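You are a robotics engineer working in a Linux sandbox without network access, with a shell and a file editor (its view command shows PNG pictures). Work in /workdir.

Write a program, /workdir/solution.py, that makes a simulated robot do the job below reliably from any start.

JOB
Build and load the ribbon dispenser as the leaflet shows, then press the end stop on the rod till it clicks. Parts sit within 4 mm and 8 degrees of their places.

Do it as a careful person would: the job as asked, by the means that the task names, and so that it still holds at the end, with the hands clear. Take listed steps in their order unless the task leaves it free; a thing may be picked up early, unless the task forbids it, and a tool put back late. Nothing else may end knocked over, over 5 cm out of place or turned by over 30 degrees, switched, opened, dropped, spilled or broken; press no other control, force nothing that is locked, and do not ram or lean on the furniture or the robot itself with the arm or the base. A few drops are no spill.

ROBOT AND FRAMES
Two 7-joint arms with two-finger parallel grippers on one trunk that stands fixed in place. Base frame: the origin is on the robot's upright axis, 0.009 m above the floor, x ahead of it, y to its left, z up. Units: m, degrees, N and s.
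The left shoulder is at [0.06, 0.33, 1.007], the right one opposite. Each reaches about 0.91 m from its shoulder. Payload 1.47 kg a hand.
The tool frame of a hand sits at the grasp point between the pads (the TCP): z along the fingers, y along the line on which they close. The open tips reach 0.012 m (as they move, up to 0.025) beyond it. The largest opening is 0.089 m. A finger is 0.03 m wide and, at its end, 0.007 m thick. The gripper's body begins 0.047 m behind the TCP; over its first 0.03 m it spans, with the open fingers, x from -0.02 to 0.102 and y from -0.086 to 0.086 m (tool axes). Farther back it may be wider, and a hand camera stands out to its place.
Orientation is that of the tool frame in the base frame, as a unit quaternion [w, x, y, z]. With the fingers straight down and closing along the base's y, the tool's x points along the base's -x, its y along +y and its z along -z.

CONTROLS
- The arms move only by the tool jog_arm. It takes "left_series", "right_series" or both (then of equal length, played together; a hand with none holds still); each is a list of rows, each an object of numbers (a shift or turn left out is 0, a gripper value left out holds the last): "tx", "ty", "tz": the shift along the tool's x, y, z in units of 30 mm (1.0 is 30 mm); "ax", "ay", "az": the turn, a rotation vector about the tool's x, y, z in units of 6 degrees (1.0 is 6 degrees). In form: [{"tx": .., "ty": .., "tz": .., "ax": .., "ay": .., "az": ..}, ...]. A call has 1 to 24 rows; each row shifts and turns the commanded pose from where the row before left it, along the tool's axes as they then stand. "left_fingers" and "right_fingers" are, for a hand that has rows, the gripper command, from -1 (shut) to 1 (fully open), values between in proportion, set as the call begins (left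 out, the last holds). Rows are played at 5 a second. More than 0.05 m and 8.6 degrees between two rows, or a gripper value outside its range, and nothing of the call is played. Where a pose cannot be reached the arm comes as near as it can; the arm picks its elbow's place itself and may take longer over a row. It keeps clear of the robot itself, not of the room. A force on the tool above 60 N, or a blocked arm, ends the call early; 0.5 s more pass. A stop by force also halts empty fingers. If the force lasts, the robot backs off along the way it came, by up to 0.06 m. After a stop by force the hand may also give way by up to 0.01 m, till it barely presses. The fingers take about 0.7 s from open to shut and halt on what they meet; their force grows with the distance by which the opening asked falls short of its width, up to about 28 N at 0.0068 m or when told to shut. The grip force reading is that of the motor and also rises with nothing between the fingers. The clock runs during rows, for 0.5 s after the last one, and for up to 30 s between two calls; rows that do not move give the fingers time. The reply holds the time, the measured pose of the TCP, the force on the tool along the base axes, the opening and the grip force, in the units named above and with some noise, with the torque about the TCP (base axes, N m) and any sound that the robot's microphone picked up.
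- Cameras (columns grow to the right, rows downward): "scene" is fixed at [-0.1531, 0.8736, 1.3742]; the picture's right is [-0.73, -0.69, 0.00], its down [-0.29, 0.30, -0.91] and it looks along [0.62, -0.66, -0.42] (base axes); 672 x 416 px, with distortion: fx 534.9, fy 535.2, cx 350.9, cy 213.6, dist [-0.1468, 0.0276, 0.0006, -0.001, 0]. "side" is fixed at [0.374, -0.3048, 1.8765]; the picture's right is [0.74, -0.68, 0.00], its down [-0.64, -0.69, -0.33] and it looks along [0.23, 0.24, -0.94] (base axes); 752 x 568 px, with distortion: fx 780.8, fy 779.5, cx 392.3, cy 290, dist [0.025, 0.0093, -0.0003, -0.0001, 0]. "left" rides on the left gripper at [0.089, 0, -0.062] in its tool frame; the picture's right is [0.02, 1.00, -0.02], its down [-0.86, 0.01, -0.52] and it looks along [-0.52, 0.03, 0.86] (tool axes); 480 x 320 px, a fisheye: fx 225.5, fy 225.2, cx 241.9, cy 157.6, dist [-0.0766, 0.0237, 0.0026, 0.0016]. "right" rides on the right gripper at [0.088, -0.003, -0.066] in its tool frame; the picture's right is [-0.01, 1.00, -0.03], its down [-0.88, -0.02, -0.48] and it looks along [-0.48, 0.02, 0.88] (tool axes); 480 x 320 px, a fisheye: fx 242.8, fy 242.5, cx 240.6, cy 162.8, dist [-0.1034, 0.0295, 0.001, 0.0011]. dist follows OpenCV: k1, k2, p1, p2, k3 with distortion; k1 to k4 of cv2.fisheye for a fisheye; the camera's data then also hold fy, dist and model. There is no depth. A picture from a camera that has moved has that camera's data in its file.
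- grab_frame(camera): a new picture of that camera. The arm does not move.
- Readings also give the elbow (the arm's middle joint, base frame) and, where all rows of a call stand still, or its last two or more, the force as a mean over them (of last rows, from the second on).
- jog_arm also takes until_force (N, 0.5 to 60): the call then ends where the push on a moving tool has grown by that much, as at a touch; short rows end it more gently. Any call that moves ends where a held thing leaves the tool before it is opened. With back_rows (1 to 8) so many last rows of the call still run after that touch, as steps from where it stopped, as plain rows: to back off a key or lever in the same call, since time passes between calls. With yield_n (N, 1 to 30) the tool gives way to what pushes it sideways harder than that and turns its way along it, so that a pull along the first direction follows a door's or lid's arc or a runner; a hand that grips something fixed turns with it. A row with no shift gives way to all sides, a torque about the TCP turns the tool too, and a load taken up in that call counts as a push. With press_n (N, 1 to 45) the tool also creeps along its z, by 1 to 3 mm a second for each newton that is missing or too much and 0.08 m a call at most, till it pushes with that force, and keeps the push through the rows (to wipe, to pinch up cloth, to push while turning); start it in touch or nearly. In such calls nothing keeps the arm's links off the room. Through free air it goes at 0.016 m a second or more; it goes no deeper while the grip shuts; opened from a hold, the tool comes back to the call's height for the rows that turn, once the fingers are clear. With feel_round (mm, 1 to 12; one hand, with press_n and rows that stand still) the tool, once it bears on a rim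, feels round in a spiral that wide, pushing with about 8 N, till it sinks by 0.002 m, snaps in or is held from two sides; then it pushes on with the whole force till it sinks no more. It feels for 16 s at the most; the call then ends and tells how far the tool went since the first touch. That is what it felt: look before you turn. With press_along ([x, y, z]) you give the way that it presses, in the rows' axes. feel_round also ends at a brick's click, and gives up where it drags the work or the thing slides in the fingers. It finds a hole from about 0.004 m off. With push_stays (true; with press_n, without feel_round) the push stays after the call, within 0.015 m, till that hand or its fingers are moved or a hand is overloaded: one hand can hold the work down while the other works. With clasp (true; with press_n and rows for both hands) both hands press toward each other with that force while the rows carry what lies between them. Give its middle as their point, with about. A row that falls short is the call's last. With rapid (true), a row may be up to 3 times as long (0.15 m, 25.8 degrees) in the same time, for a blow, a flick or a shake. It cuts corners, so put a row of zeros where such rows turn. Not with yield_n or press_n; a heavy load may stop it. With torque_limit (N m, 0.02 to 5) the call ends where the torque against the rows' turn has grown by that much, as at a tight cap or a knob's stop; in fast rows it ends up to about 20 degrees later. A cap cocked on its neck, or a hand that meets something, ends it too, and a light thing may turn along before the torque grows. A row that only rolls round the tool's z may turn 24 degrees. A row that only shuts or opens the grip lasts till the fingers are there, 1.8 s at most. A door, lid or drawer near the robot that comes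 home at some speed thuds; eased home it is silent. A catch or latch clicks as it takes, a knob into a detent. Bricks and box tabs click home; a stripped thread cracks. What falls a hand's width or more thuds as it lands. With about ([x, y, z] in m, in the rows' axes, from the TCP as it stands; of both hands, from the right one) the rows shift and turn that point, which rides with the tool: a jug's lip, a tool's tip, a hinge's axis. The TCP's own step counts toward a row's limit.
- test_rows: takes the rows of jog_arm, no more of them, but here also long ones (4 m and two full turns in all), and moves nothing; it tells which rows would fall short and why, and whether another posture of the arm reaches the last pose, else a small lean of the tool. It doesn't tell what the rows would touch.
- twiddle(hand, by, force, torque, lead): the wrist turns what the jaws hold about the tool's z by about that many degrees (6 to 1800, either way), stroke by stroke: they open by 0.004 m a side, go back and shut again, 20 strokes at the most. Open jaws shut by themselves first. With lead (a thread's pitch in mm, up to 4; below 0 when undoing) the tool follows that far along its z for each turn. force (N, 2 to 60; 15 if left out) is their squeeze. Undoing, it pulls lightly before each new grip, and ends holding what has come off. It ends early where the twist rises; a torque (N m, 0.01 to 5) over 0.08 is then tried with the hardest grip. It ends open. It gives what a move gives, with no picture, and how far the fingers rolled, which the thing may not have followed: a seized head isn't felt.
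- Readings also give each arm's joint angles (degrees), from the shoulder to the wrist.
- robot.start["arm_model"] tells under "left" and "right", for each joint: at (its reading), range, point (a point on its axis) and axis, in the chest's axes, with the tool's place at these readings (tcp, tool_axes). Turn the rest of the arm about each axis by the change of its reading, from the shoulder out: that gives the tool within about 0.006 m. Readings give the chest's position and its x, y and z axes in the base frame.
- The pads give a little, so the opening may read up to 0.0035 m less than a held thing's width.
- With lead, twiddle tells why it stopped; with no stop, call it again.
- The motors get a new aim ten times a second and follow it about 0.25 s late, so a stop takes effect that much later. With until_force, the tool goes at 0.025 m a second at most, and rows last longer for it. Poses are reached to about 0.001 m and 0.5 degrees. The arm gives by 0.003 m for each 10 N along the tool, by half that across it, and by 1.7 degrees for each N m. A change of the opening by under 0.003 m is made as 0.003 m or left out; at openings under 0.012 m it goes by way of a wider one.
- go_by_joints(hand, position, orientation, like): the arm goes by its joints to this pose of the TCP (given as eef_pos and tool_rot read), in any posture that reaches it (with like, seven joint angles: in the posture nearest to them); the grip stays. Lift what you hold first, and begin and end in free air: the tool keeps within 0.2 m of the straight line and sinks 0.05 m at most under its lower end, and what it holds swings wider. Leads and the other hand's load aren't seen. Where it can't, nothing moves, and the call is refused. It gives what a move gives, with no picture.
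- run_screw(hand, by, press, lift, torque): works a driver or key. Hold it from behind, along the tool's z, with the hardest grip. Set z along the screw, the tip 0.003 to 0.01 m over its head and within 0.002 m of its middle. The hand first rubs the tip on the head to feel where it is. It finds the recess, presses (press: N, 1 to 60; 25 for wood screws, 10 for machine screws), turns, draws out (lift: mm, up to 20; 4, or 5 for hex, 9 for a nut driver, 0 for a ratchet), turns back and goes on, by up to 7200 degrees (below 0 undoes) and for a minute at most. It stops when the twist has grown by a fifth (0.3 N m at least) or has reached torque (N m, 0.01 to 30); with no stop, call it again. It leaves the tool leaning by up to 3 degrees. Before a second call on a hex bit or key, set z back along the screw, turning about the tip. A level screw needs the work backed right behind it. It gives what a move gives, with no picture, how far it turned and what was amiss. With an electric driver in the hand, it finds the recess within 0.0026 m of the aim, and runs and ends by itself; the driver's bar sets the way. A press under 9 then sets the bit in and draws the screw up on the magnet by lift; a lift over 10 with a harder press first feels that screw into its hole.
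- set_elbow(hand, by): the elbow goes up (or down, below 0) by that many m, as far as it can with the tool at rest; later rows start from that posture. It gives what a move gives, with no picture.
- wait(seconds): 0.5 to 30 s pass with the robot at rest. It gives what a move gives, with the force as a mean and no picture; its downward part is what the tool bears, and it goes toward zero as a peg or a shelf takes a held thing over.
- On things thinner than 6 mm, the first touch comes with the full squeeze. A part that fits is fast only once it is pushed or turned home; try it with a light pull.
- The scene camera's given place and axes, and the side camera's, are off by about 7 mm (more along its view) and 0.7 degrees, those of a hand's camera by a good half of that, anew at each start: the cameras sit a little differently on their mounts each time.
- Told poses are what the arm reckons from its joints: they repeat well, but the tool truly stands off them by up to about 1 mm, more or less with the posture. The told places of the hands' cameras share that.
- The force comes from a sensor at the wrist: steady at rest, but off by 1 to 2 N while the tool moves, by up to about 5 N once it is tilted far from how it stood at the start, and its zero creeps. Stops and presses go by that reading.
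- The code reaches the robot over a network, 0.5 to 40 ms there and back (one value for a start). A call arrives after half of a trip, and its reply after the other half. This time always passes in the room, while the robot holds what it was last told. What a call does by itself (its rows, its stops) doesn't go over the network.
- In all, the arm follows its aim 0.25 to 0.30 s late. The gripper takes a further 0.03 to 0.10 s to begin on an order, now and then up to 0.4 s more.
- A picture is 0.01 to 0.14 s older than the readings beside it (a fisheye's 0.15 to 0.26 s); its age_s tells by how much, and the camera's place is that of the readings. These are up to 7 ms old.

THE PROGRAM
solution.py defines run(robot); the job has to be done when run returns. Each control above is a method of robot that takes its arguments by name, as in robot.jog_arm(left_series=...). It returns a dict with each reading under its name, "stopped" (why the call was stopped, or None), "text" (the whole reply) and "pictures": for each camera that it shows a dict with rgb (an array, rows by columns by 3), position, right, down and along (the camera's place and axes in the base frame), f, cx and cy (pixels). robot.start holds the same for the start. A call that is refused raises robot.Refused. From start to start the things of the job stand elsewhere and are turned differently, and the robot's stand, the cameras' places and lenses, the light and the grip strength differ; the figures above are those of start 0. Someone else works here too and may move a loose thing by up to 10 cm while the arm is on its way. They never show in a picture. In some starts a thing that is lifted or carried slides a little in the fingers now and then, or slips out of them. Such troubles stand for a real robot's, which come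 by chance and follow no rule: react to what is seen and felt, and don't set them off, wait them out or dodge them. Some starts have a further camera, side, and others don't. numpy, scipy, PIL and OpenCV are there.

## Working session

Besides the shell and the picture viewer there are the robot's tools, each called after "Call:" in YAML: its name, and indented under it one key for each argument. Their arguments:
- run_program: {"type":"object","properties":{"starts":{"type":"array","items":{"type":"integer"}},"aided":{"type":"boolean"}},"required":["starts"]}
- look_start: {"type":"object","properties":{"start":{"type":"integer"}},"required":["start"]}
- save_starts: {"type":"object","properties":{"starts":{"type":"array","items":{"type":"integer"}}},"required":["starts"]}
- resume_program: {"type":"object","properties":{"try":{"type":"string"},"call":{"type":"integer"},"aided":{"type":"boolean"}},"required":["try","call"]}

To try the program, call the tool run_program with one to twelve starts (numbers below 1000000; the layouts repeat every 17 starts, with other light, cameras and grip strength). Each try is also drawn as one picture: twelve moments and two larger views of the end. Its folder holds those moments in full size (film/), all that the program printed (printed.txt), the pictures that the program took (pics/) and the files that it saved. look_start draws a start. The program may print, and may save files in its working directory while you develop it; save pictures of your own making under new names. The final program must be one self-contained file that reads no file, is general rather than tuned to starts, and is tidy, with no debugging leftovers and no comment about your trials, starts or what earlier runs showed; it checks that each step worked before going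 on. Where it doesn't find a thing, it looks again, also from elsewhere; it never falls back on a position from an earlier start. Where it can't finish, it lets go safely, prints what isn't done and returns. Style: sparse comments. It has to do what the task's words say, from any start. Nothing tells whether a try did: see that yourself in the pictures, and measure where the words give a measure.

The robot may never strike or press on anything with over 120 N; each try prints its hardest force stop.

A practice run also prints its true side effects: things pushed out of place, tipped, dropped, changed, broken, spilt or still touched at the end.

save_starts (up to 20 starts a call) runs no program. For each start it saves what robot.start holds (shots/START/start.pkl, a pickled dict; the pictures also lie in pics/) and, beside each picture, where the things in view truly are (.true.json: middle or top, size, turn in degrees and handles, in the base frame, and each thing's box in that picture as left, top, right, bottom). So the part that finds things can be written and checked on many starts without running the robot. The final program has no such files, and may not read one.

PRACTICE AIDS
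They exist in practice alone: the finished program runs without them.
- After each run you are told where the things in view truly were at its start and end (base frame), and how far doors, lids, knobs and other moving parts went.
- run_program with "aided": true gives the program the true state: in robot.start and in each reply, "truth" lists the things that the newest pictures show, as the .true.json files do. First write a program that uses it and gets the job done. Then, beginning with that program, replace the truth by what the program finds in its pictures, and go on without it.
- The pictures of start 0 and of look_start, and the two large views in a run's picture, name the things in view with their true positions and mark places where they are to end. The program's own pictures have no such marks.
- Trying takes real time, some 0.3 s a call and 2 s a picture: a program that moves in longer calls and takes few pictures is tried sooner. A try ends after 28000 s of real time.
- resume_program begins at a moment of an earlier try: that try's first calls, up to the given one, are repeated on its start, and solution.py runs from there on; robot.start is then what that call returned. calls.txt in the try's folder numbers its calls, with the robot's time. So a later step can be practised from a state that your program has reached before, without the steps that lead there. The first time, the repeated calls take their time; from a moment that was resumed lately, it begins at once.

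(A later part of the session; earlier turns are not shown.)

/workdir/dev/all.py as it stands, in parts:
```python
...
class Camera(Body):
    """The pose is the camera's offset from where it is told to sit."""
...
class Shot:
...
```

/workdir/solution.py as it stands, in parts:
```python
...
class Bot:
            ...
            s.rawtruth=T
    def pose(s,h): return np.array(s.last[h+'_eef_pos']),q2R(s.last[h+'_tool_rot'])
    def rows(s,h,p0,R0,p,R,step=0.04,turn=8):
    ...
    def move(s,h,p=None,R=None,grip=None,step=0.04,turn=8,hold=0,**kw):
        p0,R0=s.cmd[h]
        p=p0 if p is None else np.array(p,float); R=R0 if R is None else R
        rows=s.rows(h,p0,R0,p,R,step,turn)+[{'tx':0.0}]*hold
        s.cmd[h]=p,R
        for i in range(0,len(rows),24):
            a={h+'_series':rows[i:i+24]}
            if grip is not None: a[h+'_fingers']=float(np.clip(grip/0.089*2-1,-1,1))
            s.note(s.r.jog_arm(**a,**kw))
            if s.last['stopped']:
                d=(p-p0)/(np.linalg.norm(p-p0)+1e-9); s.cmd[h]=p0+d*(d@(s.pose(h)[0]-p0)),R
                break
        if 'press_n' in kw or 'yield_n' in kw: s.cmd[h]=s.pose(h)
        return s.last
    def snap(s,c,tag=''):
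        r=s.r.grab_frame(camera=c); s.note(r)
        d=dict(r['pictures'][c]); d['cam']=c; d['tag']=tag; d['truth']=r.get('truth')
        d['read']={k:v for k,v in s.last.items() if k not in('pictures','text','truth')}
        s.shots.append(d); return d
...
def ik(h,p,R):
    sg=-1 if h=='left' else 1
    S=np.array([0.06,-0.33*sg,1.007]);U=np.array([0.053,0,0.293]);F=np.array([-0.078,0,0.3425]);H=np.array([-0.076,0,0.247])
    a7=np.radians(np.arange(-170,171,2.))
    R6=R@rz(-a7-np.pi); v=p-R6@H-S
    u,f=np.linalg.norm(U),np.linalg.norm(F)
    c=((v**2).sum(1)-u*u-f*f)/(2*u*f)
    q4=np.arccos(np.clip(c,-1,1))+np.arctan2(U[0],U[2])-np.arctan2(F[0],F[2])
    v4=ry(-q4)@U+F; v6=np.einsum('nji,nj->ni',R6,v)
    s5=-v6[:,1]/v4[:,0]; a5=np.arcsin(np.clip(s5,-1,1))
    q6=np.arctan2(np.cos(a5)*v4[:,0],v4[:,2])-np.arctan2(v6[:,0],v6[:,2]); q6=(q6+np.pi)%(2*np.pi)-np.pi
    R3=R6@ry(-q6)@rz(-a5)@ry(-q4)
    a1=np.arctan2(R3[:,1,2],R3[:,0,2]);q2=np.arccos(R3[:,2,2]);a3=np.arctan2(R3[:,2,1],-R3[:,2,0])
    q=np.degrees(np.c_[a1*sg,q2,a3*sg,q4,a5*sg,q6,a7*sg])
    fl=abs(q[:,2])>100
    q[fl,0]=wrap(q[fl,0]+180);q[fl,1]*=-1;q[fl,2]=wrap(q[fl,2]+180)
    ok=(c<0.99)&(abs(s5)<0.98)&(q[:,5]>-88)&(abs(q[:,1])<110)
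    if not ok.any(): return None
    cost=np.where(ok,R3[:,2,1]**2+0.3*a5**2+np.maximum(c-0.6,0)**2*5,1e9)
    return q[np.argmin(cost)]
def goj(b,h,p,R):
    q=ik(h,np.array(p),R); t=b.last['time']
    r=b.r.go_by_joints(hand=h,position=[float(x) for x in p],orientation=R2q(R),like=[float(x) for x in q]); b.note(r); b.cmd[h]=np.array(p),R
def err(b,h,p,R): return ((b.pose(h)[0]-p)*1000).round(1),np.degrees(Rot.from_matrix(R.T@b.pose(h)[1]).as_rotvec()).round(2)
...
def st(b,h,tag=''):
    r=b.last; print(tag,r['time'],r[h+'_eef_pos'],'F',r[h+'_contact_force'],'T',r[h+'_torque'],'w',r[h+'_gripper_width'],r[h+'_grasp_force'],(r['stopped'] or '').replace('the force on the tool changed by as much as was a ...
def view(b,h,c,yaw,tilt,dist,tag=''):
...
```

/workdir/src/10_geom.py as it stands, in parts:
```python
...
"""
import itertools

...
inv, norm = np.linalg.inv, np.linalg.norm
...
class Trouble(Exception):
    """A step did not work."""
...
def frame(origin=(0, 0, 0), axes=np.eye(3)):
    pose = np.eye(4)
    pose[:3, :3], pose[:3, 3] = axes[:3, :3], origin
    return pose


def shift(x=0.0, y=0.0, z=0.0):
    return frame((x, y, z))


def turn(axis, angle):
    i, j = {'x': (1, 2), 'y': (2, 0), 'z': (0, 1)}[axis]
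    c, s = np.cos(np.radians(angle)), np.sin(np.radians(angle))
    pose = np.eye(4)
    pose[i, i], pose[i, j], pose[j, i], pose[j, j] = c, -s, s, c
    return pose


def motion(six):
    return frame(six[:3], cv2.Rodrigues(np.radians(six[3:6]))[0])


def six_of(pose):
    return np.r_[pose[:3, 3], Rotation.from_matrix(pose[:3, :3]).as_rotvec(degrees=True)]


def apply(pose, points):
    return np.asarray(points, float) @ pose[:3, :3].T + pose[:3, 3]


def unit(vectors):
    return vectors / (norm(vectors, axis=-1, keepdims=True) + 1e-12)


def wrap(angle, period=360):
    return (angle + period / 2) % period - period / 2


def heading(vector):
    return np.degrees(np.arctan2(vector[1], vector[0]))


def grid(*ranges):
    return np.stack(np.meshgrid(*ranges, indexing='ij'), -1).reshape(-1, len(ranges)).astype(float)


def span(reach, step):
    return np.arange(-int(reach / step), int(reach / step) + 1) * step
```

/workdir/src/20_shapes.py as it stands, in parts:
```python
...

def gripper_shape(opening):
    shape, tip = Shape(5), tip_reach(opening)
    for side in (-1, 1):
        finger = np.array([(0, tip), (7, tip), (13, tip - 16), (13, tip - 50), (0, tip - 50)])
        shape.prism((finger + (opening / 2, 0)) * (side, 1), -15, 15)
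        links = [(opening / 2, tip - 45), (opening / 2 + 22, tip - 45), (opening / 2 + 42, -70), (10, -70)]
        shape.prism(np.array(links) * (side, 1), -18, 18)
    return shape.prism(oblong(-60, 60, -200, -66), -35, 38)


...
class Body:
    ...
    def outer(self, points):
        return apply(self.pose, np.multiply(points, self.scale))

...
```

View /workdir/v/a.png

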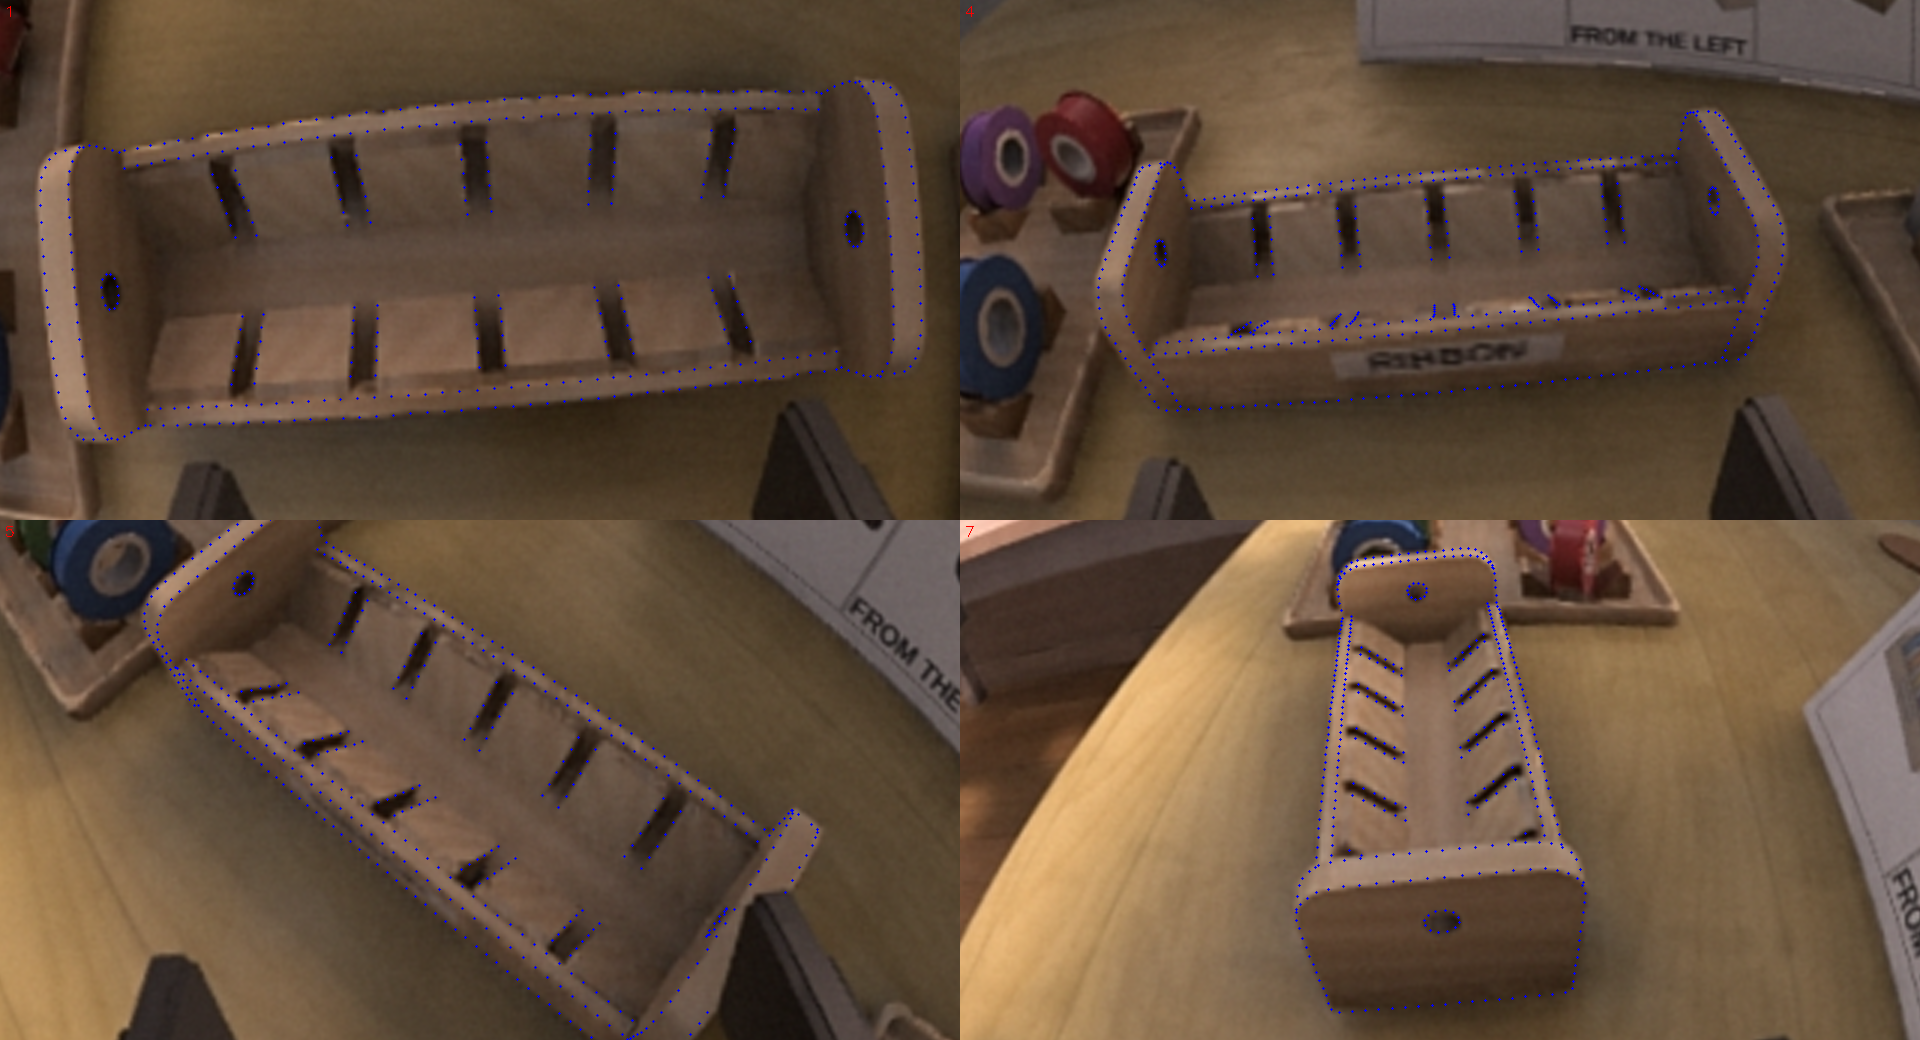

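```bash
cd /workdir; cat > src/60_arm.py <<'E'
# ---------------------------------------------------------------- arms

OPEN = 89.0
UPPER_ARM, FOREARM, WRIST = np.array([(53.0, 0, 293), (-78, 0, 342.5), (-76, 0, 247)])
LENS = shift(89, 0, -63) @ turn('y', -30) @ turn('z', 90)
HAND_BALLS = np.array([(0, 0, 0, 28), (0, 0, -45, 45), (85, 0, -78, 38), (10, 35, -95, 48), (10, -35, -95, 48),
                       (0, 0, -160, 55), (0, 0, -240, 62)], float)


def hand(yaw, tilt=0.0, roll=0.0):
    """Fingers down and the camera on the side of `yaw`, toward which the fingers tilt."""
    return turn('z', yaw) @ turn('x', roll) @ turn('y', -tilt) @ turn('x', 180)


def turns(axis, angles):
    return Rotation.from_rotvec(np.outer(angles, np.eye(3)['xyz'.index(axis)])).as_matrix()


class Link:
    """The robot's controls and its latest readings."""

    def __init__(self, robot):
        self.robot, self.reply, self.sounds = robot, robot.start, []
        self.arms = self.left, self.right = Arm(self, 'left', 1), Arm(self, 'right', -1)
        self.left.other, self.right.other = self.right, self.left

    def call(self, control, **arguments):
        try:
            self.reply = getattr(self.robot, control)(**arguments)
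        except self.robot.Refused as refusal:
            raise Trouble(f'{control} was refused: {refusal}') from refusal
        if self.reply.get('heard'):
            self.sounds.append(str(self.reply['heard']))
        return self.reply['stopped']

    def follow(self, paths, opening=None, **options):
        """Lead hands along lists of poses; returns why they stopped early, if they did."""
        for start in range(0, len(next(iter(paths.values()))), 24):
            legs = {arm: [arm.aim, *path[start:start + 24]] for arm, path in paths.items()}
            for arm, leg in legs.items():
                rows = [six_of(inv(a) @ b) / (30, 30, 30, 6, 6, 6) for a, b in zip(leg, leg[1:])]
                options[arm.name + '_series'] = [dict(zip('tx ty tz ax ay az'.split(), row.tolist())) for row in rows]
                if opening is not None:
                    options[arm.name + '_fingers'] = float(np.clip(2 * opening / OPEN - 1, -1, 1))
            stopped = self.call('jog_arm', **options)
            for arm, leg in legs.items():
                arm.aim = arm.halted_at(leg[0], leg[-1]) if stopped else leg[-1]
            if stopped:
                return stopped
        return None


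class Arm:
    def __init__(self, link, name, side):
        self.link, self.name, self.side = link, name, side
        self.shoulder = np.array([60.0, 330 * side, 1007])
        self.home = shift(450, 470 * side, 1010) @ hand(0, 30)
        self.camera, self.aim = Camera(), self.pose
        self.other = self.held = self.hold = None

    def read(self, key):
        return np.asarray(self.link.reply[f'{self.name}_{key}'], float)

    @property
    def pose(self):
        return frame(self.read('eef_pos') * 1000, Rotation.from_quat(np.roll(self.read('tool_rot'), -1)).as_matrix())

    @property
    def opening(self):
        return float(self.read('gripper_width')) * 1000

    def split(self, pose):
        """The hand's yaw, unwrapped about the way the arm points, and what remains of its turn."""
        axes = pose[:3, :3] * (1, -1, -1)
        ahead = heading(apply(pose, (0, 0, -150)) - self.shoulder)
        yaw = ahead + wrap(heading((axes[0, 0] + axes[1, 1], axes[1, 0] - axes[0, 1])) - ahead)
        return yaw, six_of(turn('z', -yaw) @ frame(axes=axes))

    def solve(self, pose):
        """Joint angles with the elbow up, their strain, and the places of wrist and elbow; or None."""
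        q7 = np.radians(span(165, 3.0))
        palm = pose[:3, :3] @ turns('z', -q7 - np.pi)
        wrist = pose[:3, 3] - palm @ WRIST - self.shoulder
        upper, fore = norm(UPPER_ARM), norm(FOREARM)
        stretch = ((wrist ** 2).sum(1) - upper ** 2 - fore ** 2) / (2 * upper * fore)
        if stretch.min() > 0.97:
            return None
        q4 = np.arccos(np.clip(stretch, -1, 1)) + np.arctan2(*UPPER_ARM[::2]) - np.arctan2(*FOREARM[::2])
        bent, seen = turns('y', -q4) @ UPPER_ARM + FOREARM, np.einsum('nji,nj->ni', palm, wrist)
        sine = -seen[:, 1] / bent[:, 0]
        q5 = np.arcsin(np.clip(sine, -1, 1))
        q6 = np.arctan2(np.cos(q5) * bent[:, 0], bent[:, 2]) - np.arctan2(seen[:, 0], seen[:, 2])
        top = palm @ turns('y', -q6) @ turns('z', -q5) @ turns('y', -q4)
        q1, q3 = np.arctan2(top[:, 1, 2], top[:, 0, 2]), np.arctan2(top[:, 2, 1], -top[:, 2, 0])
        joints = wrap(np.degrees(np.c_[q1, np.arccos(top[:, 2, 2].clip(-1, 1)), q3, q4, q5, q6, q7]))
        joints[:, ::2] *= -self.side
        flipped = abs(joints[:, 2]) > 100
        joints[flipped, :3] = wrap(joints[flipped, :3] * (1, -1, 1) + (180, 0, 180))
        strain = top[:, 2, 1] ** 2 + 0.3 * q5 ** 2 + 5 * np.maximum(stretch - 0.6, 0) ** 2
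        strain[(stretch > 0.97) | (abs(sine) > 0.97) | (joints[:, 5] < -85) | (abs(joints[:, 1]) > 90)] = np.inf
        k = np.argmin(strain)
        if np.isinf(strain[k]):
            return None
        return joints[k], strain[k], self.shoulder + wrist[k], self.shoulder + top[k] @ UPPER_ARM

    def strain(self, *poses):
        total = 0.0
        for pose in poses:
            solution = self.solve(pose)
            if solution is None:
                return np.inf
            total += solution[1]
        return total

    def balls(self, pose):
        balls = np.c_[apply(pose, HAND_BALLS[:, :3]), HAND_BALLS[:, 3]]
        solution = self.solve(pose)
        return balls if solution is None else np.r_[balls, np.c_[np.linspace(*solution[2:], 5), np.full(5, 70)]]

    def gap(self, pose, other_pose):
        mine, theirs = self.balls(pose)[:, None], self.other.balls(other_pose)
        return (norm(mine[..., :3] - theirs[:, :3], axis=2) - mine[..., 3] - theirs[:, 3]).min()

    def path(self, start, goal, step=40.0, pivot=(0, 0, 0)):
        """Poses that take the hand's point `pivot` straight to its goal."""
        (yaw0, lean0), (yaw1, lean1) = self.split(start), self.split(goal)
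        a, b = apply(start, pivot), apply(goal, pivot)
        angle = abs(yaw1 - yaw0) + norm(lean1 - lean0)
        count = 1 + int(max((norm(b - a) + np.radians(angle) * norm(pivot)) / step, angle / 8))
        return [frame(a + (b - a) * t) @ turn('z', yaw0 + (yaw1 - yaw0) * t) @ motion(lean0 + (lean1 - lean0) * t)
                @ turn('x', 180) @ frame(np.negative(pivot)) for t in np.arange(1, count + 1) / count]

    def halted_at(self, start, goal):
        way = unit(goal[:3, 3] - start[:3, 3])
        on_line = frame(start[:3, 3] + way * (way @ (self.pose - start)[:3, 3]), goal)
        return on_line if self.is_at(on_line) else self.pose

    def is_at(self, pose, within=3.0):
        error = six_of(inv(pose) @ self.pose)
        return norm(error[:3]) < within and norm(error[3:]) < within / 2

    def move(self, goal, step=40.0, pivot=(0, 0, 0), rest=0, **options):
        return self.link.follow({self: self.path(self.aim, goal, step, pivot) + [goal] * rest}, **options)

    def swing(self, goal):
        quaternion = np.roll(Rotation.from_matrix(goal[:3, :3]).as_quat(), 1)
        stopped = self.link.call('go_by_joints', hand=self.name, position=(goal[:3, 3] / 1000).tolist(),
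                                 orientation=quaternion.tolist(), like=self.solve(goal)[0].tolist())
        self.aim = goal if self.is_at(goal) and not stopped else self.pose

    def fingers(self, opening, rest=3):
        self.link.follow({self: [self.aim] * rest}, opening)
        return self.opening

    def snap(self):
        self.link.call('wait', seconds=0.6)
        picture = self.link.robot.grab_frame(camera=self.name)['pictures'][self.name]
        return Shot(picture, self.camera, [Body(gripper_shape(round(arm.opening)), arm.pose) for arm in self.link.arms])

    def viewpoint(self, target, bearing, slant, distance, floor, other_poses=()):
        """A pose from which the camera looks toward `bearing`, `slant` off the vertical, at the target."""
        choices = []
        for swerve, lean, back in itertools.product(span(60, 15), span(30, 10), (0, 30, 60, 100)):
            way = hand(bearing + swerve, slant + lean)[:3, 2]
            right, down, along = (way @ STANCES[:, :3, :3] @ LENS[:3, :3]).T
            origins = target - way * (distance + back) - STANCES[:, :3, :3] @ LENS[:3, 3]
            cost = ((swerve / 30) ** 2 + (lean / 14) ** 2 + back / 40 + (right / 0.5) ** 2 + ((down + 0.1) / 0.25) ** 2
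                    + (wrap(STANCE_ANGLES[:, 0] - heading(target - self.shoulder)) / 110) ** 2
                    + (STANCE_ANGLES[:, 2] / 45) ** 2)
            fit = np.flatnonzero((along > 0.8) & (abs(down + 0.12) < 0.3) & (origins[:, 2] > floor))
            choices += [(cost[k], origins[k], k) for k in fit[np.argsort(cost[fit])[:40]]]
        best, least = None, np.inf
        for cost, origin, k in sorted(choices, key=lambda choice: choice[0]):
            if cost + 0.2 > least:
                break
            pose = frame(origin, STANCES[k])
            cost += self.strain(pose)
            if cost < least and all(self.gap(pose, other) > 25 for other in (self.other.aim, *other_poses)):
                best, least = pose, cost
        return best


STANCE_ANGLES = grid(span(135, 15), np.arange(0, 81, 10), span(30, 15))
STANCES = np.array([hand(*angles) for angles in STANCE_ANGLES])


E
sed -i 's/^def gripper_shape/@functools.cache\ndef gripper_shape/' src/20_shapes.py; sed -i 's/^import itertools/import functools\nimport itertools/' src/10_geom.py
cat > dev/rec.py <<'E'
import pickle, time
class Rec:
    def __init__(s, robot):
        s.robot, s.start, s.Refused, s.shots, s.last, s.tag, s.n = robot, robot.start, robot.Refused, [], robot.start, '', 0
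    def __getattr__(s, name):
        def call(**a):
            s.n += 1
            r = getattr(s.robot, name)(**a)
            if name == 'grab_frame':
                d = dict(r['pictures'][a['camera']]); d.update(cam=a['camera'], tag=s.tag, truth=r.get('truth'), call=s.n,
                    read={k: v for k, v in s.last.items() if k not in ('pictures', 'text', 'truth')})
                s.shots.append(d)
            else:
                s.last = r
                x = [k for k in r if 'reach' in k or 'approached' in k]
                if x: print('  !', s.n, name, x)
            return r
        return call
    def save(s): pickle.dump(s.shots, open('shots.pkl', 'wb'))
np.set_printoptions(precision=1, suppress=True, linewidth=200)
E
cat > dev/p4.py <<'E'
def run(robot):
    rec=Rec(robot); link=Link(rec); L,R=link.arms
    def look(arm,c,b,s,d,tag,floor=900,jog=False):
        rec.tag=tag; t=time.time(); p=arm.viewpoint(np.array(c,float),b,s,d,floor)
        if p is None: print('no view',tag); return
        t=time.time()-t
        if jog: arm.move(p)
        else: arm.swing(p)
        print(len(rec.shots),tag,round(t,2),p[:3,3],round(arm.split(p)[0]),six_of(inv(p)@arm.pose),arm.read('joint angles')-arm.solve(p)[0])
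        if tag=='settle': rec.grab_frame(camera=arm.name); arm.snap()
        return arm.snap()
    try:
        for arm in sorted(link.arms,key=lambda a:-abs(a.pose[1,3])): arm.swing(arm.home)
        for arm in link.arms:
            g=-arm.side
            for x,y,b,s,d in ((660,-480,-40,15,330),(660,-330,60,15,330),(720,-230,0,35,400),(660,-150,-40,15,330),(680,0,50,25,350)):
                look(arm,(x,y*g,720),b*g,s,d,'survey')
            arm.swing(arm.home)
        T={}
        for s in rec.shots:
            for t in s['truth']: T.setdefault(t['name'],[]).append(np.array(t['centre'])*1000)
        T={k:np.mean(v,0) for k,v in T.items()}; z=T['reel tray'][2]-10
        for arm in link.arms:
            lf=T['dispenser leaflet']
            look(arm,lf-[30,100,40],-15,55,300,'leaflet',z+150); look(arm,lf-[30,-50,40],25,45,330,'leaflet',z+150)
            c=T['reel tray']+[0,0,20] if arm is L else T['divider']
            look(arm,c,0,10,240,'tray',z+150)
            for b in (-55,55): look(arm,c,b,30,210,'tray',z+100,True)
            if arm is R:
                for b in (-70,70): look(arm,T['end stop'],b,45,220,'stop',z+100,True)
            look(arm,T['dispenser base'],-50*arm.side,40,240,'base',z+100,True)
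            look(arm,T['dispenser base'],0,30,220,'settle' if arm is R else 'base',z+100,True)
            arm.move(shift(z=60)@arm.aim); arm.swing(arm.home)
    finally: rec.save()
E
cat src/*.py dev/rec.py dev/p4.py > solution.py; python -c "
import solution as s,time,numpy as np
class R: start={'left_eef_pos':[.4369,.1536,1.0194],'left_tool_rot':[0,0,1,0],'right_eef_pos':[.44,-.67,1],'right_tool_rot':[0,0,1,0]}
l=s.Link(R); a=l.left
t=time.time(); print(a.solve(a.home),time.time()-t); print(a.solve(a.pose),a.split(a.pose)); t=time.time(); print(a.viewpoint(np.array([700,0,720.]),-60,30,250,820),time.time()-t)
print(np.abs(a.path(a.pose,a.home,40,(10,0,5))[-1]-a.home).max())"
```

```text
(array([-12.6, -31.6, -10.5, 149.4,  10.2,  34.3, -30. ]), np.float64(0.01874784055540693), array([ 269.5,  432. , 1191. ]), array([ -48.7,  315.7, 1283.8])) 0.0005033016204833984
(array([  18.8,  -12.1,    5.7,  121.1,    1.3,   70.9, -156. ]), np.float64(0.0005792589314241722), array([ 367.5,  184.5, 1266.4]), array([  49.2,  328.1, 1304.6])) (np.float64(-180.00000000000003), array([0., 0., 0., 0., 0., 0.]))
[[  0.7  -0.5   0.6 615.7]
 [ -0.1  -0.8  -0.5  88.4]
 [  0.7   0.3  -0.6 831.5]
 [  0.    0.    0.    1. ]] 0.040012359619140625
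1.8524544210878564e-16
```

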